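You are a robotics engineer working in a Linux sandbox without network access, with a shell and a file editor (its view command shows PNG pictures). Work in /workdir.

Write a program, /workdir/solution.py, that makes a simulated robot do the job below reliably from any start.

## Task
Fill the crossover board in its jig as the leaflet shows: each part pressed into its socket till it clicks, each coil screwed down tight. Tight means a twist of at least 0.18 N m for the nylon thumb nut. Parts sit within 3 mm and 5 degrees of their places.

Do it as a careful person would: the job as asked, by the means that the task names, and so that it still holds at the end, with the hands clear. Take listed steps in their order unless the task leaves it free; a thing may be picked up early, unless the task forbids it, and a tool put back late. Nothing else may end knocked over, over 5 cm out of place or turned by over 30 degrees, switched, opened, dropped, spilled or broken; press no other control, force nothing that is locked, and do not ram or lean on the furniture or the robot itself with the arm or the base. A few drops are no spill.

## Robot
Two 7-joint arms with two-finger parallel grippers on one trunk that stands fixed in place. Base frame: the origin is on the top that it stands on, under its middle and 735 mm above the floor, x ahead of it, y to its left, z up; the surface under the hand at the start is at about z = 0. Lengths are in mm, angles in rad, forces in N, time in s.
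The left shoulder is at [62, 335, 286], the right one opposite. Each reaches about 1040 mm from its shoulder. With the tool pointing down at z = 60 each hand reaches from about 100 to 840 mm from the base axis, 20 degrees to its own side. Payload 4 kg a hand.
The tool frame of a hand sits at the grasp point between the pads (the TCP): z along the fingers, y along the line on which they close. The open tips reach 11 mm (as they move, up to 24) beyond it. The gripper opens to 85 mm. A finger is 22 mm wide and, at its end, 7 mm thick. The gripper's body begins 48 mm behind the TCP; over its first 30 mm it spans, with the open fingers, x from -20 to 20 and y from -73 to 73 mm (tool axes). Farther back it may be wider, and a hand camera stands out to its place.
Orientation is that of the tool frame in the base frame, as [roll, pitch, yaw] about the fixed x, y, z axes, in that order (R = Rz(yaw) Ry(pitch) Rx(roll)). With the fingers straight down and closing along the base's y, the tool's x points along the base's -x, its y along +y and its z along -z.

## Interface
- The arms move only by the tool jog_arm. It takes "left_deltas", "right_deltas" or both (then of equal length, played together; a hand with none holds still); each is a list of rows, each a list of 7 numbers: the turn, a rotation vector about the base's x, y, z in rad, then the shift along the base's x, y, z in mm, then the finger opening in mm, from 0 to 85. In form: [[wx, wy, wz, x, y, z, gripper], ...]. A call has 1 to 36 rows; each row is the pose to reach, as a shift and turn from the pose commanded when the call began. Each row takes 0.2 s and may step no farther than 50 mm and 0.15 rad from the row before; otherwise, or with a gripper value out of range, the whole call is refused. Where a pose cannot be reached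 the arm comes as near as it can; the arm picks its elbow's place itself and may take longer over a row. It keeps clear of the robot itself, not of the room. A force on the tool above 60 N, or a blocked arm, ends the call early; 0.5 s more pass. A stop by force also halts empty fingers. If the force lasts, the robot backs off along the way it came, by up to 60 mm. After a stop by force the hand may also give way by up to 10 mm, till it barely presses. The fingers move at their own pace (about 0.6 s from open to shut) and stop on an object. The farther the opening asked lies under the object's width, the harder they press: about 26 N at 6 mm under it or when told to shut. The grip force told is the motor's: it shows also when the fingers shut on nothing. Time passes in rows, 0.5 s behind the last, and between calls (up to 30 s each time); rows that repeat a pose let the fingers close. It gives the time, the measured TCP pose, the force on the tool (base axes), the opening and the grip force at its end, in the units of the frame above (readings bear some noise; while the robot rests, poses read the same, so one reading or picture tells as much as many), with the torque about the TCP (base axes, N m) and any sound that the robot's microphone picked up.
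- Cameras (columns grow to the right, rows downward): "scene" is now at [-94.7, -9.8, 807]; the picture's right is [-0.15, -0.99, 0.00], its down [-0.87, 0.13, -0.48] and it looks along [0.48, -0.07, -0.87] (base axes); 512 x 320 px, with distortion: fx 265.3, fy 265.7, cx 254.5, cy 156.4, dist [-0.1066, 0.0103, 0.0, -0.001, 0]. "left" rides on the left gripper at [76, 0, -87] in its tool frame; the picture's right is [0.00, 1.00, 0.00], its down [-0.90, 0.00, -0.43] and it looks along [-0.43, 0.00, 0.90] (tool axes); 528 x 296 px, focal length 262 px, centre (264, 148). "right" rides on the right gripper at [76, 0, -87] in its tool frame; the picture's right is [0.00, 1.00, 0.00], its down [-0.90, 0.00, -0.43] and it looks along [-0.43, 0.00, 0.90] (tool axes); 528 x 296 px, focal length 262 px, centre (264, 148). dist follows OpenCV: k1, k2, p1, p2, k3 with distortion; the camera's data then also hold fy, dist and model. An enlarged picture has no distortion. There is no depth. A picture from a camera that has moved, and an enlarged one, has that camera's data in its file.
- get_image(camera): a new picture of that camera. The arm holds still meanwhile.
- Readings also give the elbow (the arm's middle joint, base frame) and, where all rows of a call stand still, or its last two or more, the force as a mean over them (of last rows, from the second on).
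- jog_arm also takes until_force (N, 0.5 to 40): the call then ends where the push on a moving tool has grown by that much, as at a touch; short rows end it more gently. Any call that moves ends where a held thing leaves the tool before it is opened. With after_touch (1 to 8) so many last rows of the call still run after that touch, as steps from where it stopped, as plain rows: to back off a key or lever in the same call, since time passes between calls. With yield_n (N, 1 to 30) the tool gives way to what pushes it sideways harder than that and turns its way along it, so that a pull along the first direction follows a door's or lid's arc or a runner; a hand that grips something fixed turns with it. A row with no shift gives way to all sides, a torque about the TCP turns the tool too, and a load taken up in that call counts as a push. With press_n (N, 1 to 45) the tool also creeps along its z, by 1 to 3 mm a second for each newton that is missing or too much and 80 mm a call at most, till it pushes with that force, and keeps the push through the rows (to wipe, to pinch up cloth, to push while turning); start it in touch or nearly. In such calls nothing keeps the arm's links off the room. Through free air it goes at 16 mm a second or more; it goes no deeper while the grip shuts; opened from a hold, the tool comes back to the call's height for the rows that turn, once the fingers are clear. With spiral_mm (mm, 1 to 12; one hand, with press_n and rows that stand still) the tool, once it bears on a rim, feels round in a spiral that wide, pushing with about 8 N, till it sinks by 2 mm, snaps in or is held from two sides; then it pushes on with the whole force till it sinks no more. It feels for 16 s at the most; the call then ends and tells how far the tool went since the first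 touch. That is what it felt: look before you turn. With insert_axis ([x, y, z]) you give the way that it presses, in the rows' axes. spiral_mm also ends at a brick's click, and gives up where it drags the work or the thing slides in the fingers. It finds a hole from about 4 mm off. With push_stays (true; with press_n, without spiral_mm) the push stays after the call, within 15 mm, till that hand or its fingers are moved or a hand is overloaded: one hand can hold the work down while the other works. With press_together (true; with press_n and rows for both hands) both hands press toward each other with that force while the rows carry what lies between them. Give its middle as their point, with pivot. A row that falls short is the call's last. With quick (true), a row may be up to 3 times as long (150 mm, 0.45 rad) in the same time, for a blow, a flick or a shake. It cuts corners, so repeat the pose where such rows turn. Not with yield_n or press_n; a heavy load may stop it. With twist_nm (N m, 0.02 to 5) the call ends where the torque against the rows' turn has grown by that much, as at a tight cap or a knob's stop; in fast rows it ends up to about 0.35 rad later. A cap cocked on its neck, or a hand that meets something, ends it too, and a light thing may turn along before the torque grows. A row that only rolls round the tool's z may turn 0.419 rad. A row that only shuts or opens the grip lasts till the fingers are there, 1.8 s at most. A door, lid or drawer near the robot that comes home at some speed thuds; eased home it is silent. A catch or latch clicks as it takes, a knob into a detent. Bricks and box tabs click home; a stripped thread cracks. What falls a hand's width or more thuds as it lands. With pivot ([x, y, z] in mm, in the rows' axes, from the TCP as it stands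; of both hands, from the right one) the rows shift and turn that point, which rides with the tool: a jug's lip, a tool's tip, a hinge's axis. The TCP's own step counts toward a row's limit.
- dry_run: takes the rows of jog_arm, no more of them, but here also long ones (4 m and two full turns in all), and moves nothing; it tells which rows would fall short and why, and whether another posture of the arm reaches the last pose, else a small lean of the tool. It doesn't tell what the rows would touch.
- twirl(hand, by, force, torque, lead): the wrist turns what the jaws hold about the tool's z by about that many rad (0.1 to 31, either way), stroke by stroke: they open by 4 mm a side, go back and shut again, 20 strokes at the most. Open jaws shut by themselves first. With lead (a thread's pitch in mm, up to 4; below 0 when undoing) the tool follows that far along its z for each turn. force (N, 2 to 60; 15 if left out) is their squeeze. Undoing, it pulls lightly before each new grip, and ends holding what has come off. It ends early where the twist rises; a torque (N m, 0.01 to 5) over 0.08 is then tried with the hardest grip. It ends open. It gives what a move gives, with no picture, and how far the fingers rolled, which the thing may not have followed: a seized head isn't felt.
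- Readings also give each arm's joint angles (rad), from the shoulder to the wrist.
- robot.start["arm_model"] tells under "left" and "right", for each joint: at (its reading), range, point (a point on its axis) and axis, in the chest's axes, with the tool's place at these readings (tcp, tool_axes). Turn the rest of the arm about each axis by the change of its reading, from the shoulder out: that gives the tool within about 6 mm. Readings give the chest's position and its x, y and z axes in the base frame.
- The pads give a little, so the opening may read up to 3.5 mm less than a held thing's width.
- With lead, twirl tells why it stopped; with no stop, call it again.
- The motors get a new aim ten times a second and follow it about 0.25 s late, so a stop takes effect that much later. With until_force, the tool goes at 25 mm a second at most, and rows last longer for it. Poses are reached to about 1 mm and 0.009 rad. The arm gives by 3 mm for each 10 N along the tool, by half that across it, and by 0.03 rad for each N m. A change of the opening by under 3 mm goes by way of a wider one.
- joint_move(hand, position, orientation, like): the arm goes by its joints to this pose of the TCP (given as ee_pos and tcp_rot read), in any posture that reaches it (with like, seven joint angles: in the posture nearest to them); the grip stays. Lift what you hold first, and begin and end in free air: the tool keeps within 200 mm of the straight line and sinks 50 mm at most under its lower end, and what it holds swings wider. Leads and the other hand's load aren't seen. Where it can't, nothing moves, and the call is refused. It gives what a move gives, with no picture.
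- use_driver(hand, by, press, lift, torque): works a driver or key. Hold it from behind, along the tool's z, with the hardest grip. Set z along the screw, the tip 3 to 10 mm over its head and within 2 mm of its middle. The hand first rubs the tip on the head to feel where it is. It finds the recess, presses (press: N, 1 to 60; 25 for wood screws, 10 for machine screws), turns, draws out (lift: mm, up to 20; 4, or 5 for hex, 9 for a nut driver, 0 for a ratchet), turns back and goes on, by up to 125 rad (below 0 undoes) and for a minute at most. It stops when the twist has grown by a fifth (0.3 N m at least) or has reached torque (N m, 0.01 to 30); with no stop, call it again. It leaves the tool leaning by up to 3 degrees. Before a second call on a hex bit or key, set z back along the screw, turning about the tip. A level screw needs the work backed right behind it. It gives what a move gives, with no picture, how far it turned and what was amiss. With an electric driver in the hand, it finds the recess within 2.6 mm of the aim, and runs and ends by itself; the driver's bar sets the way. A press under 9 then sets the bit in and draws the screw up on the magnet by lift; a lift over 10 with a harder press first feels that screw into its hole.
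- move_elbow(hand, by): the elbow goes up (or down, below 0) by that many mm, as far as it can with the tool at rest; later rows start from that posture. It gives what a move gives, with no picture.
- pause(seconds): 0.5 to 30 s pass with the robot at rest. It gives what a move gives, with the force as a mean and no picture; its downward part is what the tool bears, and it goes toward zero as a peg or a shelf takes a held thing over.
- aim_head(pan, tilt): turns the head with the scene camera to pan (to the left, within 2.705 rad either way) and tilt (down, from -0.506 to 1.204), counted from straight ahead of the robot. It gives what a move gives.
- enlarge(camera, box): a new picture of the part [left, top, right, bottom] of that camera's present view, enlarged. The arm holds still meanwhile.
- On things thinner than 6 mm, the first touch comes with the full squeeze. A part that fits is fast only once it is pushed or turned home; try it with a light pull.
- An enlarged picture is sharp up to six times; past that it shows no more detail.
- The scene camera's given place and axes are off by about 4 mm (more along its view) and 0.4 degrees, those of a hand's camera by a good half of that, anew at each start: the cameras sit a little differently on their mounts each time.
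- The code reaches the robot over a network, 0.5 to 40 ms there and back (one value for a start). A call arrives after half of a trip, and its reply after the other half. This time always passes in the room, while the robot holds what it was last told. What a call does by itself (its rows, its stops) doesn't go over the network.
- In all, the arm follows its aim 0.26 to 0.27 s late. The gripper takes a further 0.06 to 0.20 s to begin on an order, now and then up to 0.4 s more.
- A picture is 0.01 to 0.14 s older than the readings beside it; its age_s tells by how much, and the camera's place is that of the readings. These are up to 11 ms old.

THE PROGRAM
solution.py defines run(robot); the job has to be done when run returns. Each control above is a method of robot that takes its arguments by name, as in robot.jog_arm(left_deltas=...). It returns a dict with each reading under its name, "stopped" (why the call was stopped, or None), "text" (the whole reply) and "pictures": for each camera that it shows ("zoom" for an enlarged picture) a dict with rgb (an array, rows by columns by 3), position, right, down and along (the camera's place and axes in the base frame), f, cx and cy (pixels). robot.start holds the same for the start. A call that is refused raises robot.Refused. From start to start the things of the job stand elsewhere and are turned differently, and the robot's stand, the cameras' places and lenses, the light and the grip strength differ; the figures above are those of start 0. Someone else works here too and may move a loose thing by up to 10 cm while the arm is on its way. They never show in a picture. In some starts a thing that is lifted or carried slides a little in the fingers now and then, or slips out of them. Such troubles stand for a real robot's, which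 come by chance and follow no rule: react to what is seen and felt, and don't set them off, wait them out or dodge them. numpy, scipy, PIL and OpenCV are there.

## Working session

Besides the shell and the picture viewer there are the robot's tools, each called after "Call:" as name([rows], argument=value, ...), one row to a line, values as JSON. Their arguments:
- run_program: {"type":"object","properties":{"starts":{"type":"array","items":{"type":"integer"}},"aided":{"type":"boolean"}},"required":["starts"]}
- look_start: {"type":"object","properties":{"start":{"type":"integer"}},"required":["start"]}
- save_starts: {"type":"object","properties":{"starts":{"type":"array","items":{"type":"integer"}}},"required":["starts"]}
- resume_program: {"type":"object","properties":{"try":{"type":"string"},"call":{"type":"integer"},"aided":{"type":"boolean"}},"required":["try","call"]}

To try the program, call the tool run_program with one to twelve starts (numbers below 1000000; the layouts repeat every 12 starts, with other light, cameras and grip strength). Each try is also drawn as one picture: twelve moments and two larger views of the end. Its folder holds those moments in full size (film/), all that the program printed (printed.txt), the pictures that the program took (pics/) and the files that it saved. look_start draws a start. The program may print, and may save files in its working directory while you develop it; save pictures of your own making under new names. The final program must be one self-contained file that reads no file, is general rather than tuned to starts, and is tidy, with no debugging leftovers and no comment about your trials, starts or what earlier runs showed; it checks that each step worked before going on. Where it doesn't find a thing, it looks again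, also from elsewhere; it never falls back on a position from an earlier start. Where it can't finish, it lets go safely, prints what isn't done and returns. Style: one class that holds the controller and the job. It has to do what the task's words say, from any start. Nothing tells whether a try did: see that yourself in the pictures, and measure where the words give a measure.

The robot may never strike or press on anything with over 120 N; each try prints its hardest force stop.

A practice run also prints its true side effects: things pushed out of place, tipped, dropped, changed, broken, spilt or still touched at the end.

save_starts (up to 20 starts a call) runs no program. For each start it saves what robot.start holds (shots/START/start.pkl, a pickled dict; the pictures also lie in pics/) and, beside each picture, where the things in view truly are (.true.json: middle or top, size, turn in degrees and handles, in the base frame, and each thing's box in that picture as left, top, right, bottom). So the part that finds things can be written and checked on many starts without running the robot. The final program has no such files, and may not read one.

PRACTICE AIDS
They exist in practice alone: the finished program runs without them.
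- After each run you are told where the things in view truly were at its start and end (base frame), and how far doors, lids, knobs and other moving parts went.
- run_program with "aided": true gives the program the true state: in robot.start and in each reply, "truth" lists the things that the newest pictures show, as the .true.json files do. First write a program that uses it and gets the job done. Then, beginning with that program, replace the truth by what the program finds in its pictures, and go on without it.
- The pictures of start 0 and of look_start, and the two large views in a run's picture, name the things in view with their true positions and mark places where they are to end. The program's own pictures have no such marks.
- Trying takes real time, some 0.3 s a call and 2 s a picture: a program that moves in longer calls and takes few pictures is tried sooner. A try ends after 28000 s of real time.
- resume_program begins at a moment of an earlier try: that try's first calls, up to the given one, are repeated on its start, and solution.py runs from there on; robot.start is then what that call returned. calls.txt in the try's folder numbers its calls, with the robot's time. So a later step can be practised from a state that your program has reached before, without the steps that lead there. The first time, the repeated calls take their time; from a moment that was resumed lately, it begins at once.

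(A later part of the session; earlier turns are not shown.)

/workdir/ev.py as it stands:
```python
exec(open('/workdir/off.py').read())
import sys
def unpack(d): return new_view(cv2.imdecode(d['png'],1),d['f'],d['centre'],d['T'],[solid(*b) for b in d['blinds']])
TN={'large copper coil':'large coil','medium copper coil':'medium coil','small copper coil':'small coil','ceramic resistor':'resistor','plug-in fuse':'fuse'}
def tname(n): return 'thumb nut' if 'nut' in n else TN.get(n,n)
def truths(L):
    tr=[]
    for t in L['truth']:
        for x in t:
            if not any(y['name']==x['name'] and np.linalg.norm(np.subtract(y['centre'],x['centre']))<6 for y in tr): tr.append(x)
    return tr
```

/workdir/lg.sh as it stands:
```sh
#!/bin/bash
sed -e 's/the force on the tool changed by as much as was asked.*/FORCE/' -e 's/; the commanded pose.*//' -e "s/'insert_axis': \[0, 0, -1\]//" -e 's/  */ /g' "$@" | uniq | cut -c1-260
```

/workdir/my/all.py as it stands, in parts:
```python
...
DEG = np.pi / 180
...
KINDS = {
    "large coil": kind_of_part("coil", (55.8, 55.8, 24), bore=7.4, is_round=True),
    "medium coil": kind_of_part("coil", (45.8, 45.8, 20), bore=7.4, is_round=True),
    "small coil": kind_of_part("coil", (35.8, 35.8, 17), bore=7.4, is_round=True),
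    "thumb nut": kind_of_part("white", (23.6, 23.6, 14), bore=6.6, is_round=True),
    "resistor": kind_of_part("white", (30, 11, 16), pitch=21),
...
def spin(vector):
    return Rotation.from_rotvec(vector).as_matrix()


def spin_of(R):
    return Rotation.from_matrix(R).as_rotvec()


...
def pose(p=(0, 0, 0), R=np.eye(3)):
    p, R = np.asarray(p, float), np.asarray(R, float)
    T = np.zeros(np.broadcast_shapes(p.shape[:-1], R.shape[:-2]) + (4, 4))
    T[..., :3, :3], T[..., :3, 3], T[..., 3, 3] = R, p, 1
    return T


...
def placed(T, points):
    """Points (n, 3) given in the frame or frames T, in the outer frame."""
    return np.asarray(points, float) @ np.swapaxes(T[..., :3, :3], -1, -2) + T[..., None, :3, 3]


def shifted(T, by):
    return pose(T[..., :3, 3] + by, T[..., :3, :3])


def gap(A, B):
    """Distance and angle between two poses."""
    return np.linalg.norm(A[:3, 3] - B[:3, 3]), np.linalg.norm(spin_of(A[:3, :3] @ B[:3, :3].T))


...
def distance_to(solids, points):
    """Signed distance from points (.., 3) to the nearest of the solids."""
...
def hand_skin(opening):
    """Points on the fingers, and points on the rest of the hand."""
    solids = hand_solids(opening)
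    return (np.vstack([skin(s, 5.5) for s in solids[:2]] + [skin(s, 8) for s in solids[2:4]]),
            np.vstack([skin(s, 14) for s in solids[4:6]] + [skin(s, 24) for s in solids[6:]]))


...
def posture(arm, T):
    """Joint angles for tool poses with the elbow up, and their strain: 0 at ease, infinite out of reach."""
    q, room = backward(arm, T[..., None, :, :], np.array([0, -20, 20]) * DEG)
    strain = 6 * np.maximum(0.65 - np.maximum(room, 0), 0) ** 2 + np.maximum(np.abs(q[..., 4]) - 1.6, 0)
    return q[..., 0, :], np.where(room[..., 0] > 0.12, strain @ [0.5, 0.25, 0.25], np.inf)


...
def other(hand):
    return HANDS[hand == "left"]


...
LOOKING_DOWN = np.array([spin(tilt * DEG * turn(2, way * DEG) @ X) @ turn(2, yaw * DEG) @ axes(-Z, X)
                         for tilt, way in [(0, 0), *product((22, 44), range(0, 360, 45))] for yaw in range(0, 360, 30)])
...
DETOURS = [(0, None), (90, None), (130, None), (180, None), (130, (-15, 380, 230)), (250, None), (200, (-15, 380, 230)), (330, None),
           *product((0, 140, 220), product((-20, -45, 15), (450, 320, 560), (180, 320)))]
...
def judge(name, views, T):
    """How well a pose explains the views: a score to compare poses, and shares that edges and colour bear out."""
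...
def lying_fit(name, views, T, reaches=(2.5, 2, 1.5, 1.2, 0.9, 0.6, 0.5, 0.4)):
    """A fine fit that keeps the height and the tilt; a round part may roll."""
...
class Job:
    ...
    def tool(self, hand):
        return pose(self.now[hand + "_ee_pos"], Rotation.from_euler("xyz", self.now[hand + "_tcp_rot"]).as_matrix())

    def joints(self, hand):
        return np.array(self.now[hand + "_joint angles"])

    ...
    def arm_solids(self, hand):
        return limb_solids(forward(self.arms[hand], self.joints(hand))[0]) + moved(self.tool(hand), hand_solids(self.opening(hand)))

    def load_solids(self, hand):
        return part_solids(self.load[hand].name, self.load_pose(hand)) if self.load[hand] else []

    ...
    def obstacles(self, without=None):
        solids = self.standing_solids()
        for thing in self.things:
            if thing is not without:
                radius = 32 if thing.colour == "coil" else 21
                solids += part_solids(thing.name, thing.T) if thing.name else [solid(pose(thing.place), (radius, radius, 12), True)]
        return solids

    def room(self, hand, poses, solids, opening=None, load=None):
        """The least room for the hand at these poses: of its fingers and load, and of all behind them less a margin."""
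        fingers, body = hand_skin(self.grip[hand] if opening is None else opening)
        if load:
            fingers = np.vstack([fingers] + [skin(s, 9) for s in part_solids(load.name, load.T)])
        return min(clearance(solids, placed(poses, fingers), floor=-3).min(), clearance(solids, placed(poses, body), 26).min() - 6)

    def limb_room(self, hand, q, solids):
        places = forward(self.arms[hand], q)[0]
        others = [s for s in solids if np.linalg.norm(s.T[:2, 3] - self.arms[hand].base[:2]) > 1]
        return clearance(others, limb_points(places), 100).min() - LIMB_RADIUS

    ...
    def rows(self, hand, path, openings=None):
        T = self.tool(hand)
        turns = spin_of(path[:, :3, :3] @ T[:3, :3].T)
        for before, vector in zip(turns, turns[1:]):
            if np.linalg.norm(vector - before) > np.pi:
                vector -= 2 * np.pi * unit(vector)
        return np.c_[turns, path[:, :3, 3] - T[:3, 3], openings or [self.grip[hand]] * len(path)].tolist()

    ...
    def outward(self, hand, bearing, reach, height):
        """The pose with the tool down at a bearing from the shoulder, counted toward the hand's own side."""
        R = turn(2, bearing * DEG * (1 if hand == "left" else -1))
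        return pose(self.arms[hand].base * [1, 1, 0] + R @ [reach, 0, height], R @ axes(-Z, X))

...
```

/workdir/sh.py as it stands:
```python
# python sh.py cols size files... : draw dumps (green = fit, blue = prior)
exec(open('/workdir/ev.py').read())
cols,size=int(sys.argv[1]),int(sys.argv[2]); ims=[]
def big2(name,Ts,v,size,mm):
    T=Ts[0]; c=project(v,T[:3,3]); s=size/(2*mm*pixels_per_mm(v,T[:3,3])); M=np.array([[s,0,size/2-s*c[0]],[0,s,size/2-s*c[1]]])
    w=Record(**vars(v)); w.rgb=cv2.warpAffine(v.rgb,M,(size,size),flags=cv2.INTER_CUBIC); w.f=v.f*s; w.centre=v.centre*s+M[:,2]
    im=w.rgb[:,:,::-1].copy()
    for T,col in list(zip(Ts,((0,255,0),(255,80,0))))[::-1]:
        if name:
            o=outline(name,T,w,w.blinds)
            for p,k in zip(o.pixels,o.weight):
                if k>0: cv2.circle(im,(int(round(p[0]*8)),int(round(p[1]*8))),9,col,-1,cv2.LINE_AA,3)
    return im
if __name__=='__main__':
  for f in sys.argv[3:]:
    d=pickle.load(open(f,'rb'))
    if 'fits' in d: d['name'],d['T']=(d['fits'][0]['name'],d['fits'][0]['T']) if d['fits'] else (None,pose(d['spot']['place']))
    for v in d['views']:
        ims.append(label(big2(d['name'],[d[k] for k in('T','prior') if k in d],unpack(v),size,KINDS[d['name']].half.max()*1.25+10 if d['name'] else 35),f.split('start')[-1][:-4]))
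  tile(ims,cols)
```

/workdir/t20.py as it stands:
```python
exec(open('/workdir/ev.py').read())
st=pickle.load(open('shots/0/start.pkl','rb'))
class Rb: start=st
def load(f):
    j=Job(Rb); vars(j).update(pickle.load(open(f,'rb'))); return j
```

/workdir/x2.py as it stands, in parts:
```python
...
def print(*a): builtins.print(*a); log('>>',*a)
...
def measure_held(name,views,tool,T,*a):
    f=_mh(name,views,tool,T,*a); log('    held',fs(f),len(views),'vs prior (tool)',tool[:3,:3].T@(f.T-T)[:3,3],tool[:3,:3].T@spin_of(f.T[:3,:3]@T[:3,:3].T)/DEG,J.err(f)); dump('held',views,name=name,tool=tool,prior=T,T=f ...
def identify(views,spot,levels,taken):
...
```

```bash
cd /workdir && cat > t23.py <<'E'
import glob,sys
exec(open('t20.py').read())
np.set_printoptions(precision=2,suppress=True,linewidth=200)
for f in sorted(glob.glob(sys.argv[1])):
    j=load(f); hand,goal=j.args; start=j.tool(hand)
    solids=j.obstacles()+j.arm_solids(other(hand))+j.load_solids(other(hand))
    print(f,hand,'load',j.load[hand] and j.load[hand].name,'start',start[:3,3].round(),start[:3,2],'goal',goal[:3,3].round(),goal[:3,2],'other',j.tool(other(hand))[:3,3].round())
    print('   q0',j.joints(hand),*posture(j.arms[hand],start),'q1',*posture(j.arms[hand],goal))
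    print('   ends',[round(j.room(hand,T,solids,load=j.load[hand]),1) for T in (start,goal)],[round(j.limb_room(hand,q,solids),1) for q in (j.joints(hand),posture(j.arms[hand],goal)[0])])
    for height, hub in DETOURS[:12]:
        up, over = ([shifted(T, (height - T[2, 3]) * Z)] if height > T[2, 3] + 5 else [] for T in (start, goal))
        route = j.route(hand, up + ([j.outward(hand,*hub)] if hub else []) + over + [goal])
        if route:
            r=[j.room(hand,T,solids,load=j.load[hand]) for T in route[1]]; k=np.argmin(r); P=placed(route[1][k],np.vstack(hand_skin(j.grip[hand]))); s=min(solids,key=lambda s:distance_to([s],P).min())
            print(f'     {height} {hub} room {min(r):.0f} at {k}/{len(r)} by {s.T[:3,3].round()} {s.half.round()} limb {j.limb_room(hand, route[0], solids):.0f}')
E
OMP_NUM_THREADS=1 python3 t23.py 'runs/015_start*/way*'
```

```text
runs/015_start25/way2097.pkl right load None start [ 424. -408.  111.] [ 0.01 -0.   -1.  ] goal [  -5. -231.  120.] [ 0.49 -0.49 -0.72] other [223. 695. 300.]
   q0 [ 0.13  0.45  0.46  2.06 -0.31  0.69 -0.52] [-0.21  0.43  0.    2.04  0.    0.66 -0.84] 0.0 q1 [ 2.28  0.57 -0.    2.23  0.06  1.1   1.86] 0.15124948981285277
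   ends [np.float64(20.0), np.float64(20.0)] [np.float64(46.0), np.float64(35.9)]
     0 None room -24 at 37/44 by [-73.   0. 365.] [ 22.  22. 293.] limb -59
     90 None room -24 at 37/44 by [-73.   0. 365.] [ 22.  22. 293.] limb -59
     130 None room -23 at 37/44 by [-73.   0. 365.] [ 22.  22. 293.] limb -59
     180 None room -19 at 39/47 by [-73.   0. 365.] [ 22.  22. 293.] limb -53
     130 (-15, 380, 230) room -26 at 39/45 by [-73.   0. 365.] [ 22.  22. 293.] limb -62
     250 None room -12 at 41/50 by [-73.   0. 365.] [ 22.  22. 293.] limb -46
     200 (-15, 380, 230) room -22 at 40/48 by [-73.   0. 365.] [ 22.  22. 293.] limb -53
     330 None room 0 at 44/54 by [-73.   0. 365.] [ 22.  22. 293.] limb -37
     0 (-20, 450, 180) room -26 at 33/44 by [-73.   0. 365.] [ 22.  22. 293.] limb -69
     0 (-20, 450, 320) room -26 at 36/44 by [-73.   0. 365.] [ 22.  22. 293.] limb -64
     0 (-20, 320, 180) room -18 at 38/44 by [-73.   0. 365.] [ 22.  22. 293.] limb -54
     0 (-20, 320, 320) room -24 at 38/44 by [-73.   0. 365.] [ 22.  22. 293.] limb -64
runs/015_start27/way0138.pkl left load None start [-55. 169. 123.] [ 0.38  0.   -0.93] goal [223. 696. 300.] [ 0.  0. -1.] other [ 225. -696.  299.]
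   q0 [ 2.2   0.35 -0.41  2.31  0.43  0.89 -1.37] [ 2.53  0.32  0.    2.32  0.29  0.84 -1.19] 0.6800635517410718 q1 [-1.15  0.23  0.    1.61  0.    1.3   0.  ] 0.0
   ends [np.float64(20.0), np.float64(20.0)] [np.float64(46.0), np.float64(46.0)]
     0 None room -21 at 2/29 by [-73.   0. 365.] [ 22.  22. 293.] limb -22
     90 None room -21 at 2/29 by [-73.   0. 365.] [ 22.  22. 293.] limb -22
     130 None room -17 at 2/29 by [-73.   0. 365.] [ 22.  22. 293.] limb -22
     180 None room -9 at 3/30 by [-73.   0. 365.] [ 22.  22. 293.] limb -13
     130 (-15, 380, 230) room -19 at 2/30 by [-73.   0. 365.] [ 22.  22. 293.] limb -22
     250 None room -15 at 5/31 by [-73.   0. 365.] [ 22.  22. 293.] limb 2
     200 (-15, 380, 230) room -13 at 4/32 by [-73.   0. 365.] [ 22.  22. 293.] limb -13
     330 None room -4 at 6/33 by [-73.   0. 365.] [ 22.  22. 293.] limb 13
     0 (-20, 450, 180) room -24 at 3/34 by [-73.   0. 365.] [ 22.  22. 293.] limb -42
     0 (-20, 450, 320) room -27 at 2/34 by [-73.   0. 365.] [ 22.  22. 293.] limb -49
     0 (-20, 320, 180) room -18 at 2/28 by [-73.   0. 365.] [ 22.  22. 293.] limb -8
     0 (-20, 320, 320) room -22 at 1/28 by [-73.   0. 365.] [ 22.  22. 293.] limb -19
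runs/015_start32/way1791.pkl right load None start [133.  -0. 108.] [-0.  0. -1.] goal [  -3. -233.  122.] [ 0.49 -0.49 -0.72] other [222. 695. 299.]
   q0 [ 1.09  0.41 -0.34  2.14  0.23  0.62  1.04] [ 1.35  0.38 -0.    2.15 -0.01  0.6   1.28] 0.006524784669333136 q1 [ 2.28  0.56 -0.    2.24  0.06  1.1   1.86] 0.15303299019078057
   ends [np.float64(20.0), np.float64(20.0)] [np.float64(46.0), np.float64(35.4)]
     0 None room -26 at 5/15 by [-73.   0. 365.] [ 22.  22. 293.] limb -53
     90 None room -26 at 5/15 by [-73.   0. 365.] [ 22.  22. 293.] limb -53
     130 None room -27 at 3/16 by [-73.   0. 365.] [ 22.  22. 293.] limb -52
     180 None room -24 at 6/18 by [-73.   0. 365.] [ 22.  22. 293.] limb -49
     130 (-15, 380, 230) room -24 at 47/53 by [-73.   0. 365.] [ 22.  22. 293.] limb -62
     250 None room -19 at 9/22 by [-73.   0. 365.] [ 22.  22. 293.] limb -41
     200 (-15, 380, 230) room -19 at 49/57 by [-73.   0. 365.] [ 22.  22. 293.] limb -50
     330 None room -4 at 11/26 by [-73.   0. 365.] [ 22.  22. 293.] limb -32
     0 (-20, 450, 180) room -26 at 45/51 by [-73.   0. 365.] [ 22.  22. 293.] limb -70
     0 (-20, 450, 320) room -26 at 46/51 by [-73.   0. 365.] [ 22.  22. 293.] limb -67
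     0 (-20, 320, 180) room -15 at 45/51 by [-73.   0. 365.] [ 22.  22. 293.] limb -52
     0 (-20, 320, 320) room -26 at 44/51 by [-73.   0. 365.] [ 22.  22. 293.] limb -62
runs/015_start32/way1809.pkl right load None start [-10. 143.  95.] [-0.  0. -1.] goal [  -3. -233.  122.] [ 0.49 -0.49 -0.72] other [222. 695. 299.]
   q0 [ 1.42  0.7  -0.47  1.68  0.39  0.85  1.09] [ 1.71  0.64  0.    1.7  -0.    0.8   1.43] 0.0 q1 [ 2.28  0.56 -0.    2.24  0.06  1.1   1.86] 0.15303299019078057
   ends [np.float64(20.0), np.float64(20.0)] [np.float64(46.0), np.float64(35.4)]
     0 None room -28 at 4/11 by [-73.   0. 365.] [ 22.  22. 293.] limb -59
     90 None room -28 at 4/11 by [-73.   0. 365.] [ 22.  22. 293.] limb -59
     130 None room -27 at 5/12 by [-73.   0. 365.] [ 22.  22. 293.] limb -59
     180 None room -27 at 7/15 by [-73.   0. 365.] [ 22.  22. 293.] limb -66
     130 (-15, 380, 230) room -25 at 52/58 by [-73.   0. 365.] [ 22.  22. 293.] limb -62
     250 None room -27 at 6/18 by [-73.   0. 365.] [ 22.  22. 293.] limb -59
     200 (-15, 380, 230) room -19 at 54/62 by [-73.   0. 365.] [ 22.  22. 293.] limb -51
     330 None room -26 at 11/22 by [-73.   0. 365.] [ 22.  22. 293.] limb -66
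     0 (-20, 450, 180) room -25 at 50/56 by [-73.   0. 365.] [ 22.  22. 293.] limb -69
     0 (-20, 450, 320) room -26 at 51/56 by [-73.   0. 365.] [ 22.  22. 293.] limb -67
     0 (-20, 320, 180) room -16 at 49/56 by [-73.   0. 365.] [ 22.  22. 293.] limb -51
     0 (-20, 320, 320) room -25 at 49/56 by [-73.   0. 365.] [ 22.  22. 293.] limb -62
```

```bash
cd /workdir && cat > t24.py <<'E'
exec(open('t20.py').read())
j=load('runs/015_start25/way2097.pkl'); rng=np.random.default_rng(0); hand='right'; arm=j.arms[hand]
def rp():
    while 1:
        T=pose(rng.uniform((0,-600,80),(500,300,300)),LOOKING_DOWN[rng.integers(len(LOOKING_DOWN))])
        if np.isfinite(posture(arm,T)[1]): return T
n=0
for i in range(300):
    A,B=rp(),rp(); j.now[hand+'_ee_pos']=A[:3,3]; j.now[hand+'_tcp_rot']=Rotation.from_matrix(A[:3,:3]).as_euler('xyz'); j.now[hand+'_joint angles']=posture(arm,A)[0]
    q,path=j.route(hand,[B]); rows=np.vstack([np.zeros(7),j.rows(hand,path[:36])])
    R=spin(rows[:,:3]); g=np.linalg.norm(spin_of(R[1:]@np.swapaxes(R[:-1],1,2)),axis=1); v=np.linalg.norm(np.diff(rows[:,:3],axis=0),axis=1); d=np.linalg.norm(np.diff(rows[:,3:6],axis=0),axis=1)
    if g.max()>.15 or v.max()>.15 or d.max()>50: n+=1; print(len(path),g.max().round(3),g.argmax(),v.max().round(3),v.argmax(),d.max().round(),d.argmax()) if n<12 else 0
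print(n)
E
OMP_NUM_THREADS=1 python3 t24.py; grep -n "122[0-9]\.\|121[0-9]\." runs/015_start24/calls.txt | tail -14; grep -n " 10[0-9]\.[0-9] s" runs/015_start29/calls.txt
```

```text
34 0.124 19 0.161 33 12.0 0
60 0.12 24 0.153 35 24.0 0
57 0.127 35 0.177 35 10.0 1
8 0.106 6 0.106 7 57.0 0
36 0.127 34 0.181 34 20.0 4
38 0.126 29 0.175 35 7.0 34
29 0.123 24 0.152 28 22.0 24
33 0.125 32 0.162 32 11.0 4
47 0.126 10 0.164 34 13.0 1
44 0.123 35 0.151 35 9.0 1
42 0.123 22 0.166 34 18.0 3
41
623:623 1217.4 s enlarge
624:624 1217.4 s enlarge
625:625 1217.5 s enlarge
626:626 1217.5 s enlarge
627:627 1217.6 s enlarge
628:628 1221.4 s dry_run
629:629 1223.5 s jog_arm
630:630 1225.1 s move_elbow
631:631 1225.1 s enlarge
632:632 1225.2 s enlarge
633:633 1225.2 s enlarge
634:634 1225.3 s enlarge
635:635 1226.3 s dry_run
636:636 1226.6 s dry_run
76:76 100.0 s dry_run
77:77 107.0 s jog_arm
78:78 107.0 s dry_run
79:79 107.1 s dry_run
```

```bash
cd /workdir; for s in 24 25 26 28 29 30 31 32 33; do grep -A3 "held thumb nut" runs/015_start$s/log.txt | grep "held\|height" | sed -e 's/ *held thumb nut/\n'$s'/' -e 's/vs prior (tool)//' -e 's/ r\[.*//' | tr -d '\n' | sed "s/$s q/\n$s q/g" | sed 's/  */ /g'; done | cut -c1-170; grep -h "twirl" runs/015_start*/log.txt | sed 's/.*op[0-9.]* //' | cut -c1-200 | sort | uniq -c | sort -rn | head -30; ls runs/015_start28/d02* runs/015_start28/d03* runs/015_start25/d04*
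```

```text
24 q0.54 s30 c0.60 w56 1 [ 0.24 0.06 -0.64] [ 0.08 0.91 -3.61] height d[-0.64 0.12 6.07] height d[-0.64 0.12 6.07]
24 q0.51 s29 c0.35 w56 1 [-0.14 0.01 -0.9 ] [-0. 0.81 2.78] height d[ 0.07 -0.36 5.73] height d[ 0.07 -0.36 5.73]
24 q0.43 s25 c0.18 w58 1 [-0.22 0.1 0.19] [ 0.18 0.39 -4.21] height d[-0.47 0.03 5.54] height d[-0.47 0.03 5.54]
25 q0.46 s26 c0.26 w56 1 [-0.46 0.04 0.18] [ 0.11 0.68 -5.77] ERR[-0.41 -0.67 -0.57] height d[-0.16 -0.11 5.56] height d[-0.16 -0.11 5.56]
25 q0.38 s21 c0.04 w56 1 [-0.13 0.01 0.22] [-0. 0.82 -0.33] height d[0.22 0.16 5.53] height d[0.22 0.16 5.53]
25 q0.45 s26 c0.25 w57 1 [-0.73 -0.02 0.24] [-0.08 0.01 -0.22] height d[-0.05 0.48 4.69] height d[-0.05 0.48 4.69]
25 q0.51 s28 c0.13 w56 1 [-0.78 -0.02 0.63] [-0.05 0.56 4.26] height d[-0.38 0.23 5.28] height d[-0.38 0.23 5.28]
26 q0.56 s32 c0.65 w57 1 [-0.62 0.09 0.15] [ 0.06 0.97 -1.86] ERR[ 0.91 0.2 -0.97] height d[ 1.68 -1.67 7.28] height d[ 1.68 -1.67 7.28]
26 q0.57 s33 c0.62 w58 1 [-0.54 0.12 0.57] [ 0.13 0.47 -3.68] ERR[ 1.07 -0.22 -1.08] height d[ 1.16 -0.87 7.06] height d[ 1.16 -0.87 7.06]
26 q0.56 s32 c0.48 w57 1 [-1.15 0.12 0.53] [ 0.17 0.54 -6.72] height d[-0.58 -1.18 5.33] height d[-0.58 -1.18 5.33]
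26 q0.46 s27 c0.27 w58 1 [-0.75 0.1 -0.35] [ 0.18 0.64 -8.87] ERR[ 0.11 -0.48 -0.55] height d[-0.47 0.81 6.42] height d[-0.47 0.81 6.42]
28 q0.38 s22 c0.73 w57 1 [-6.82 -0.01 4.44] [ 0.17 -5.13 7.8 ] height d[ 0.72 -0.99 0.6 ] height d[ 0.72 -0.99 0.6 ]
28 q0.55 s31 c0.62 w57 1 [ 0.23 0.04 -0.74] [0.01 0.71 1.15] height d[-0.03 0.4 5.64] height d[-0.03 0.4 5.64]
28 q0.56 s31 c0.52 w56 1 [-0.15 0.11 -0. ] [ 0.17 1.27 -11.24] height d[ 0.82 -0.03 5.73] height d[ 0.82 -0.03 5.73]
28 q0.40 s21 c0.22 w52 1 [-0.24 0.05 -0.06] [ 0.02 0.56 -1. ] ERR[0.05 0.21 0.25] height d[ 0.19 -0.07 5.94] height d[ 0.19 -0.07 5.94]
29 q0.48 s27 c0.34 w56 1 [-1.02 -0.02 0.35] [-0.06 0.89 1.57] height d[ 0.86 -0.27 5.36] height d[ 0.86 -0.27 5.36]
29 q0.47 s27 c0.21 w58 1 [-0.47 0.1 0.3 ] [ 0.15 1.21 -16.89] height d[-0.01 0.13 5.16] height d[-0.01 0.13 5.16]
29 q0.50 s28 c0.19 w57 1 [-0.11 0.12 0.08] [ 0.21 0.97 -13.83] ERR[ 0.14 -0.46 -0.8 ] height d[-0.13 -1.19 7.36] height d[-0.13 -1.19 7.36]
30 q0.60 s34 c0.72 w56 1 [ 0.04 -0.03 0.11] [-0.1 0.8 4.94] height d[ 0.5 -0.4 4.85] height d[ 0.5 -0.4 4.85]
30 q0.57 s33 c0.58 w57 1 [ 0.33 0.07 -0.58] [ 0.16 0.92 -7.96] height d[0.11 0.57 5.32] height d[0.11 0.57 5.32]
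30 q0.56 s29 c0.45 w53 1 [-0.06 -0.04 -0.64] [-0.17 0.22 8.59] ERR[ 0.53 -0.76 -0.87] height d[-0.11 0.45 5.1 ] height d[-0.11 0.45 5.1 ]
31 q0.49 s27 c0.32 w56 1 [-0.62 0.05 0.25] [ 0.01 0.52 -0.17] height d[ 0.07 -0.44 5.42] height d[ 0.07 -0.44 5.42]
31 q0.49 s28 c0.31 w57 1 [0.13 0.11 0.18] [ 0.21 -0.02 -1.81] ERR[ 0.05 -0.49 -0.38] height d[0.14 0.76 5.17] height d[0.14 0.76 5.17]
31 q0.49 s28 c0.24 w58 1 [-0.59 0.13 0.46] [ 0.22 0.37 -8.42] height d[-0.09 0.21 5.01] height d[-0.09 0.21 5.01]
32 q0.45 s25 c0.28 w56 1 [-0.39 0.07 0.02] [ 0.02 1.02 -0.4 ] ERR[ 0.52 0.1 -0.61] height d[ 0.01 -0.07 6.12] height d[ 0.01 -0.07 6.12]
32 q0.45 s25 c0.32 w56 1 [-0.52 0.01 0. ] [-0. 0.48 -0.21] ERR[ 0.19 0.06 -0.7 ] height d[0.49 0.11 5.74] height d[0.49 0.11 5.74]
32 q0.38 s22 c0.00 w57 1 [-0.24 0.09 -0.54] [0.05 0.27 0.14] height d[0.15 0.48 4.92] height d[0.15 0.48 4.92]
33 q0.53 s30 c0.38 w56 1 [ 0.07 0.06 -0.86] [ 0.07 1.13 -3.56] height d[ 0.59 -0.25 8. ] height d[ 0.59 -0.25 8. ]
33 q0.42 s24 c0.24 w57 1 [-0.41 -0.06 -0.39] [-0.15 0.15 1.55] height d[ 0.21 -0.24 4.75] height d[ 0.21 -0.24 4.75]
33 q0.42 s24 c0.26 w56 1 [-1.03 -0.03 0.3 ] [-0.11 0.36 3.48] ERR[-0.6 -0.42 -0.29] height d[-0.28 0.43 5.53] height d[-0.28 0.43 5.53]
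     13 ['fingers rolled: 7.871', 'strokes: 4', 'stopped: the twist at the wrist rose to the torque asked for']
      3 ['fingers rolled: 7.418', 'strokes: 4', 'stopped: the twist at the wrist rose to the torque asked for']
      2 ['fingers rolled: 7.854', 'strokes: 4', 'stopped: the twist at the wrist rose to the torque asked for']
      2 ['fingers rolled: 7.522', 'strokes: 4', 'stopped: the twist at the wrist rose to the torque asked for']
      2 ['fingers rolled: 11.694', 'strokes: 6', 'stopped: the twist at the wrist rose to the torque asked for']
      1 {'dry_run': [259, 297, 0], 'jog_arm': [716, 2377, 2240], 'aim_head': [3, 3, 3], 'enlarge': [304, 251, 0], 'move_elbow': [21, 42, 35], 'twirl': [4, 265, 137]}
      1 {'dry_run': [218, 294, 0], 'jog_arm': [703, 2253, 2081], 'aim_head': [2, 2, 2], 'enlarge': [245, 215, 0], 'move_elbow': [26, 52, 45], 'twirl': [3, 209, 118]}
      1 {'dry_run': [214, 322, 0], 'jog_arm': [631, 2090, 1973], 'aim_head': [3, 3, 3], 'enlarge': [278, 247, 0], 'move_elbow': [15, 32, 26], 'twirl': [3, 238, 121]}
      1 {'dry_run': [208, 252, 0], 'jog_arm': [661, 2069, 1922], 'aim_head': [3, 3, 3], 'enlarge': [247, 204, 0], 'move_elbow': [19, 35, 30], 'twirl': [3, 228, 128]}
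      1 {'dry_run': [182, 179, 0], 'jog_arm': [582, 1862, 1703], 'aim_head': [2, 2, 2], 'enlarge': [218, 182, 0], 'move_elbow': [11, 24, 22], 'twirl': [3, 176, 95]}
      1 {'dry_run': [180, 194, 0], 'jog_arm': [660, 2189, 1825], 'move_elbow': [20, 45, 36], 'aim_head': [3, 4, 3], 'enlarge': [238, 211, 0], 'twirl': [3, 174, 96]}
      1 {'dry_run': [180, 187, 0], 'jog_arm': [636, 2075, 1788], 'aim_head': [2, 2, 2], 'enlarge': [211, 190, 0], 'twirl': [3, 223, 117], 'move_elbow': [16, 34, 28]}
      1 {'dry_run': [175, 175, 0], 'jog_arm': [616, 1952, 1773], 'aim_head': [2, 3, 2], 'enlarge': [208, 184, 0], 'move_elbow': [19, 35, 30], 'twirl': [3, 170, 95]}
      1 {'dry_run': [164, 177, 0], 'jog_arm': [614, 1897, 1680], 'aim_head': [2, 3, 2], 'enlarge': [203, 175, 0], 'move_elbow': [21, 42, 36], 'twirl': [3, 165, 96]}
      1 ['fingers rolled: 9.669', 'strokes: 5', 'stopped: the twist at the wrist rose to the torque asked for']
      1 ['fingers rolled: 7.976', 'strokes: 4', 'stopped: the twist at the wrist rose to the torque asked for']
      1 ['fingers rolled: 12.008', 'strokes: 5']
      1 ['fingers rolled: 11.798', 'strokes: 7', 'stopped: the twist at the wrist rose to the torque asked for']
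      1 ['fingers rolled: 11.519', 'strokes: 6', 'stopped: the twist at the wrist rose to the torque asked for']
      1 ['fingers rolled: 0.681', 'strokes: 2', 'stopped: the twist at the wrist rose to the torque asked for']
runs/015_start25/d0427.3_held.pkl
runs/015_start25/d0450.7_exam.pkl
runs/015_start25/d0473.2_held.pkl
runs/015_start28/d0222.4_held.pkl
runs/015_start28/d0233.7_seat.pkl
runs/015_start28/d0294.2_held.pkl
runs/015_start28/d0327.2_exam.pkl
runs/015_start28/d0358.3_held.pkl
```

```bash
cd /workdir && grep -B6 "held thumb nut q0.38 s22 c0.73" runs/015_start28/log.txt | bash lg.sh; grep -B6 "held thumb nut q0.38 s21 c0.04" runs/015_start25/log.txt | bash lg.sh;  ls runs/015_start24/d1[456]*; grep -A45 "INSTALL blue capacitor \[ 315. -284" runs/015_start24/log.txt | bash lg.sh | head -32; python3 sh.py 5 300 runs/015_start28/d0294.2_held.pkl runs/015_start25/d0427.3_held.pkl runs/015_start24/d1[56]*pick.pkl runs/015_start24/d1[45]*exam.pkl
```

```text
 244 examine white [425. 67. 10.] [0] ['resistor q0.66 s73 c0.70 w109 [426.9 65.7 5.5] up[ 0. 1. -0.]']
 260 examine white [ 153. -523. 10.] [0] ['resistor q0.65 s73 c0.70 w112 [ 152.8 -523.4 5.5] up[-0. 1. -0.]']
 271 examine white [ 431. -340. 10.] [0] ['thumb nut q0.66 s88 c0.68 w132 [ 435.4 -340.5 7. ] up[-0. 0. 1.]']
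 271 #180 pick thumb nut right [ 435. -340. 7.] c0.3 tilt0 play5 Y grip[-0. -0. 18.25] z[ 0. 0. -1.]
 in right d[ 0.62 -1.11 -0.62] r[-0.04 0.29 0.12]
 closed right 23.6 23.5 30.0 [-0.4, -0.5, 0.3]
 held thumb nut q0.38 s22 c0.73 w57 1 vs prior (tool) [-6.82 -0.01 4.44] [ 0.17 -5.13 7.8 ] 
367 #198 real576 INSTALL thumb nut [ 372. -170. 41.]
 383 examine white [ 223. -354. 10.] [0] ['thumb nut q0.64 s85 c0.63 w133 [ 219.3 -352.8 7. ] up[ 0. -0. 1.]']
 394 examine grey [ 191. -411. 10.] [0] []
 394 #212 pick thumb nut left [ 219. -353. 7.] c0.4 tilt0 play5 X grip[-1.94 7.24 18.25] z[-0. 0. -1.]
 in left d[-0.27 0.08 -0.64] r[0.2 0.4 0.06]
 closed left 23.6 24.0 37.3 [-0.5, 0.1, 0.1]
 held thumb nut q0.38 s21 c0.04 w56 1 vs prior (tool) [-0.13 0.01 0.22] [-0. 0.82 -0.33] 
runs/015_start24/d1407.0_held.pkl
runs/015_start24/d1420.2_held.pkl
runs/015_start24/d1426.2_hover.pkl
runs/015_start24/d1449.0_seat.pkl
runs/015_start24/d1460.5_exam.pkl
runs/015_start24/d1471.0_exam.pkl
runs/015_start24/d1501.5_pick.pkl
runs/015_start24/d1513.0_exam.pkl
runs/015_start24/d1520.3_exam.pkl
runs/015_start24/d1530.0_exam.pkl
runs/015_start24/d1563.6_pick.pkl
runs/015_start24/d1574.2_exam.pkl
runs/015_start24/d1581.2_exam.pkl
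runs/015_start24/d1590.8_exam.pkl
runs/015_start24/d1619.9_pick.pkl
runs/015_start24/d1629.0_exam.pkl
runs/015_start24/d1641.7_exam.pkl
runs/015_start24/d1656.1_exam.pkl
1449 #775 real2372 INSTALL blue capacitor [ 315. -284. 38.]
 1454 examine blue [ 292. -331. 10.] [0] ['blue capacitor q0.72 s94 c0.89 w130 [ 292.8 -326.8 16.7] up[-0.6 0.6 0.5]']
 1460 examine grey [ 291. -282. 10.] [13.8, 20.8] []
 1471 examine grey [ 311. -275. 10.] [13.8, 20.8] []
 1471 #793 pick blue capacitor right [ 293. -327. 17.] c2.1 tilt36 play5 X grip[-10.62 11.42 -6.79] z[ 0.67 -0.72 0.14]
 ['install', 'fetch', 'pick_up', 'pick_up']
>> Trouble at 1502 s: the blue capacitor isn't where it was.
 1506 scan [ 293. -327. 17.] [('grey', [294.0, -176.0]), ('grey', [326.0, -330.0]), ('grey', [294.0, -278.0])]
1506 #805 real2452 INSTALL blue capacitor [ 315. -284. 38.]
 1513 examine blue [ 293. -327. 17.] [0] ['blue capacitor q0.70 s92 c0.88 w130 [ 292.5 -326.5 16.8] up[-0.7 0.6 0.5]']
 1520 examine grey [ 326. -330. 10.] [0] []
 1530 examine grey [ 294. -278. 10.] [13.8, 20.8] []
 1530 #823 pick blue capacitor right [ 292. -327. 17.] c2.0 tilt36 play5 Y grip[-11.81 10.03 -6.7 ] z[ 0.75 -0.64 0.14]
 ['install', 'fetch', 'pick_up', 'pick_up']
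>> Trouble at 1564 s: the blue capacitor isn't where it was.
 1568 scan [ 292. -327. 17.] [('grey', [293.0, -278.0]), ('grey', [326.0, -331.0])]
1568 #835 real2554 INSTALL blue capacitor [ 315. -284. 38.]
 1574 examine blue [ 292. -327. 17.] [0] ['blue capacitor q0.67 s89 c0.85 w132 [ 292.7 -326.8 16.8] up[-0.6 0.6 0.5]']
 1581 examine grey [ 293. -278. 10.] [13.8, 20.8] []
 1591 examine grey [ 326. -331. 10.] [0] []
 1591 #853 pick blue capacitor right [ 293. -327. 17.] c2.0 tilt36 play5 X grip[-10.71 11.19 -6.81] z[ 0.68 -0.71 0.14]
 ['install', 'fetch', 'pick_up', 'pick_up']
>> Trouble at 1620 s: the blue capacitor isn't where it was.
1620 #859 real2622 INSTALL fuse [ 267. -148. 29.]
 1629 examine grey [ 245. -193. 10.] [0, 13.8, 20.8] []
 1642 examine grey [ 244. -214. 10.] [0, 13.8, 20.8] []
 1656 examine grey [ 242. -171. 10.] [0, 13.8, 20.8] []
 1656 #877 pick fuse left [ 187. -185. 4.] c3.9 tilt0 play5 X grip[ -0. 20.93 -13.5 ] z[-0. -1. 0.]
 in left d[-0.12 -0.36 0.32] r[-0.49 -0.29 -0. ]
 closed left 20.0 20.1 44.6 [0.5, 0.2, -0.2]
 held fuse q0.63 s38 c0.81 w61 2 vs prior (tool) [-0.82 0.03 0.07] [0.01 2.21 0.17] ERR[0.57 0.32 0.55]
 in right d[ 0.47 -0.5 -0.87] r[-0.03 -0.11 -0.06]
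```

View /workdir/my/a.png

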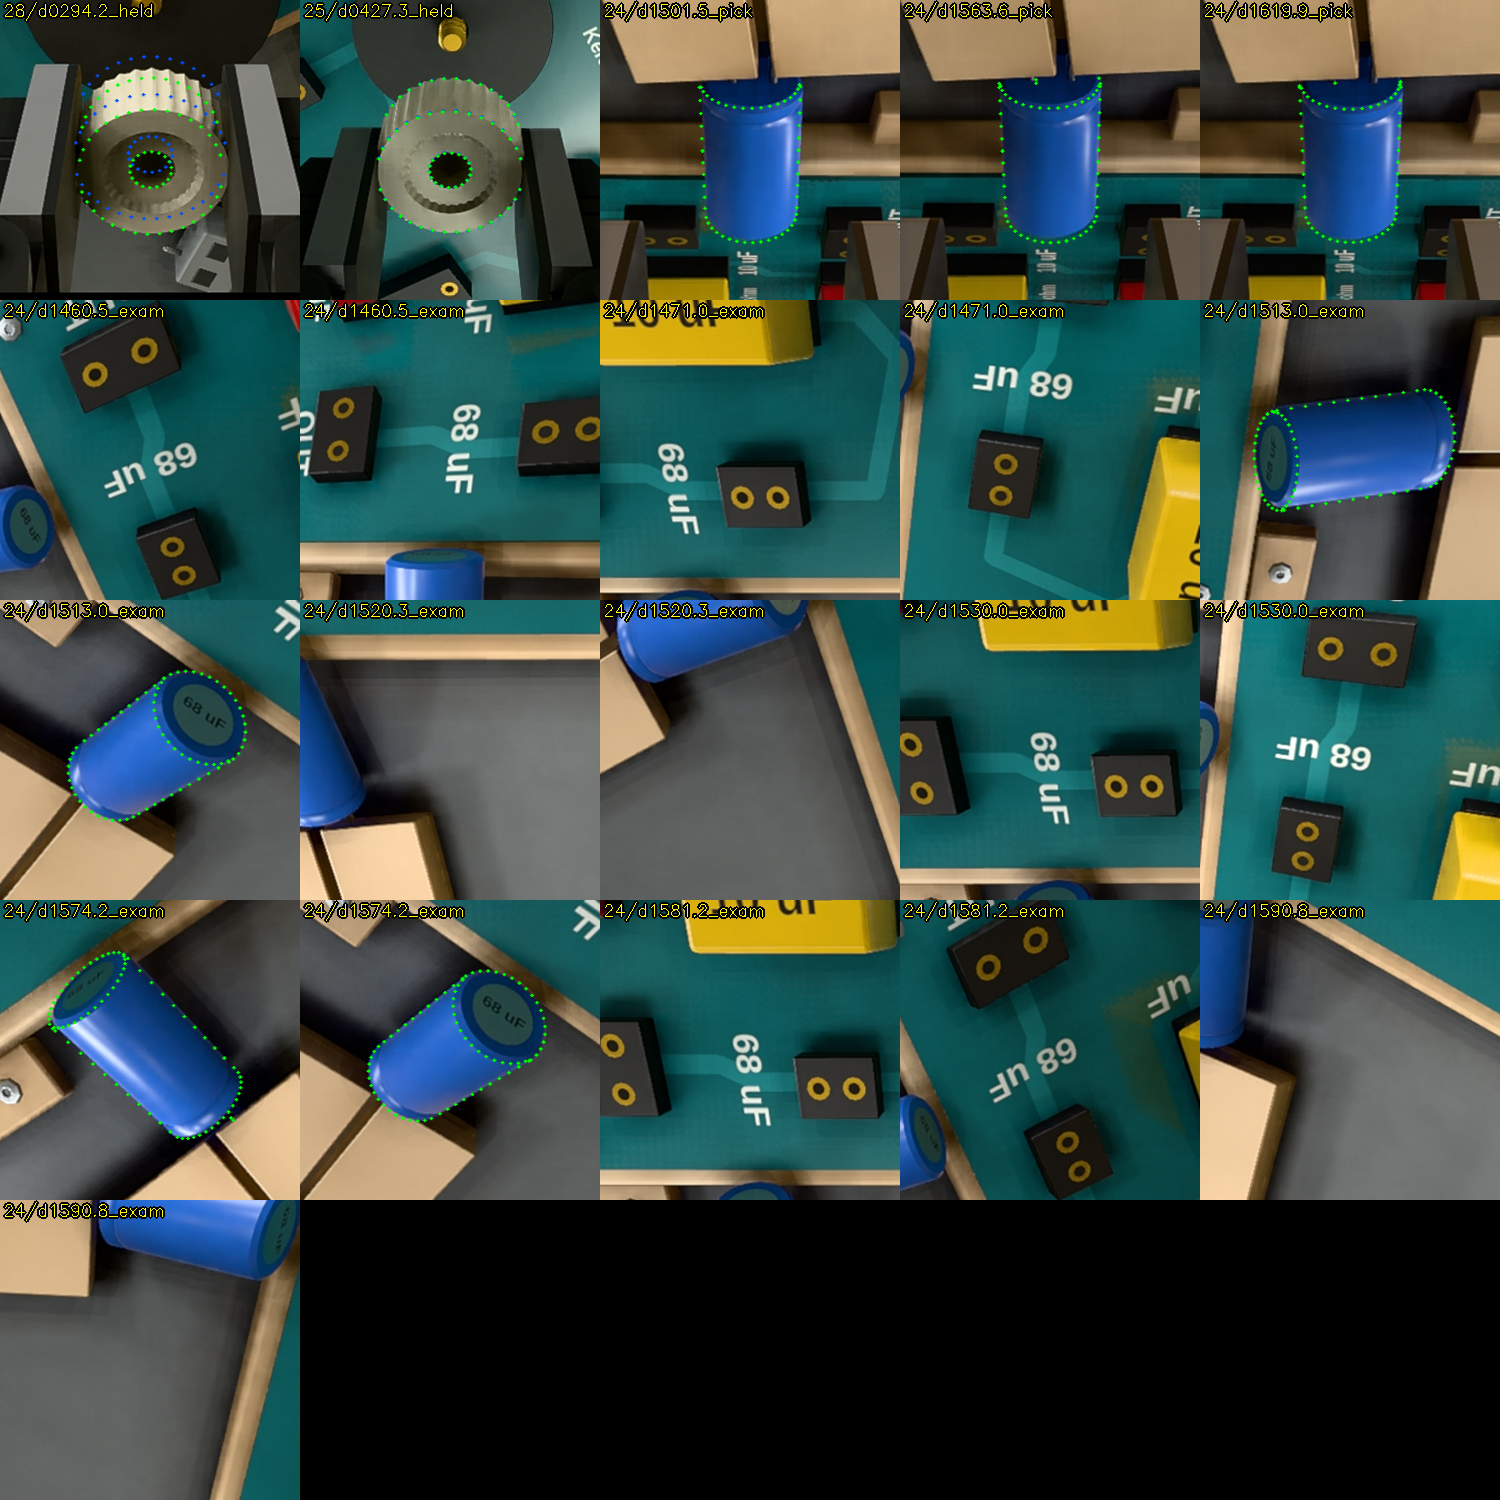

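```bash
cd /workdir && cat > t24.py <<'E'
exec(open('/workdir/ev.py').read())
for f in sorted(glob.glob('runs/015_start*/d*_pick.pkl')):
    d=pickle.load(open(f,'rb')); v=unpack(d['views'][0]); n,T=d['name'],d['T']
    a=judge(n,[v],T); b=judge(n,[v],lying_fit(n,[v],T,(1.2,.9,.6,.4)))
    c=placed(T,[(0,0,-3 if KINDS[n].pitch else 0)])[0]; e=min((c-t['centre'] for t in d['truth']),key=np.linalg.norm)
    print(f[14:],n,f'q{a.quality:.2f} w{a.seen:.0f} -> q{b.quality:.2f} gap',(b.T-T)[:3,3],round(gap(b.T,T)[1]/DEG,1),'err',e.round(1))
E
OMP_NUM_THREADS=1 python3 t24.py; python3 sh.py 6 250 runs/015_start24/d120*_exam.pkl runs/015_start32/d179[01]*exam.pkl runs/015_start26/d*pick.pkl runs/015_start29/d13*pick.pkl runs/015_start33/d*pick.pkl
```

```text
24/d1501.5_pick.pkl blue capacitor q0.58 w47 -> q0.62 gap [-0.36 -1.61 -0.  ] 11.5 err [-0.2 -0.5  0.3]
24/d1563.6_pick.pkl blue capacitor q0.47 w52 -> q0.60 gap [ 0.05 -2.81 -0.  ] 16.6 err [-0.5 -0.2  0.4]
24/d1619.9_pick.pkl blue capacitor q0.55 w50 -> q0.59 gap [-0.22 -1.78 -0.  ] 20.3 err [-0.3 -0.4  0.4]
26/d1814.7_pick.pkl blue capacitor q0.69 w77 -> q0.71 gap [-0.22 -0.11  0.  ] 1.7 err [ 0.1 -0.2  0.1]
26/d2222.5_pick.pkl grey terminal block q0.15 w64 -> q0.45 gap [ 0.1  -1.08  0.  ] 0.7 err [ 0.   1.3 -0. ]
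26/d2271.7_pick.pkl grey terminal block q0.64 w56 -> q0.61 gap [-0.28 -0.12 -0.  ] 0.9 err [ 0.2  0.2 -0. ]
26/d2327.4_pick.pkl grey terminal block q-0.10 w64 -> q0.01 gap [-0.08  0.3  -0.  ] 5.7 err [-1.8  0.3 -0. ]
27/d0138.1_pick.pkl medium coil q0.52 w60 -> q0.62 gap [0.55 0.85 0.  ] 0.2 err [ 0.4 -0.3  0. ]
29/d0099.8_pick.pkl large coil q-0.35 w60 -> q-0.34 gap [ 0.15 -0.09 -0.  ] 0.0 err [41.1 -3.   0. ]
29/d1366.6_pick.pkl yellow capacitor q-0.06 w57 -> q-0.03 gap [-0.06  0.08 -0.  ] 1.5 err [5.  7.4 5.3]
30/d0141.7_pick.pkl medium coil q0.05 w60 -> q0.13 gap [ 0.13 -0.33 -0.  ] 0.4 err [-0.9  0.1  0. ]
32/d1224.9_pick.pkl yellow capacitor q-0.36 w69 -> q-0.36 gap [-0.07  0.05  0.  ] 2.0 err [ 54.2 -12.   -0. ]
32/d1275.6_pick.pkl yellow capacitor q0.76 w68 -> q0.76 gap [-0.05  0.36 -0.  ] 0.0 err [-0.2  0.   0. ]
33/d1216.2_pick.pkl yellow capacitor q0.64 w67 -> q0.64 gap [ 0.01 -0.18 -0.01] 0.2 err [ -0.   -0.1 -17. ]
```

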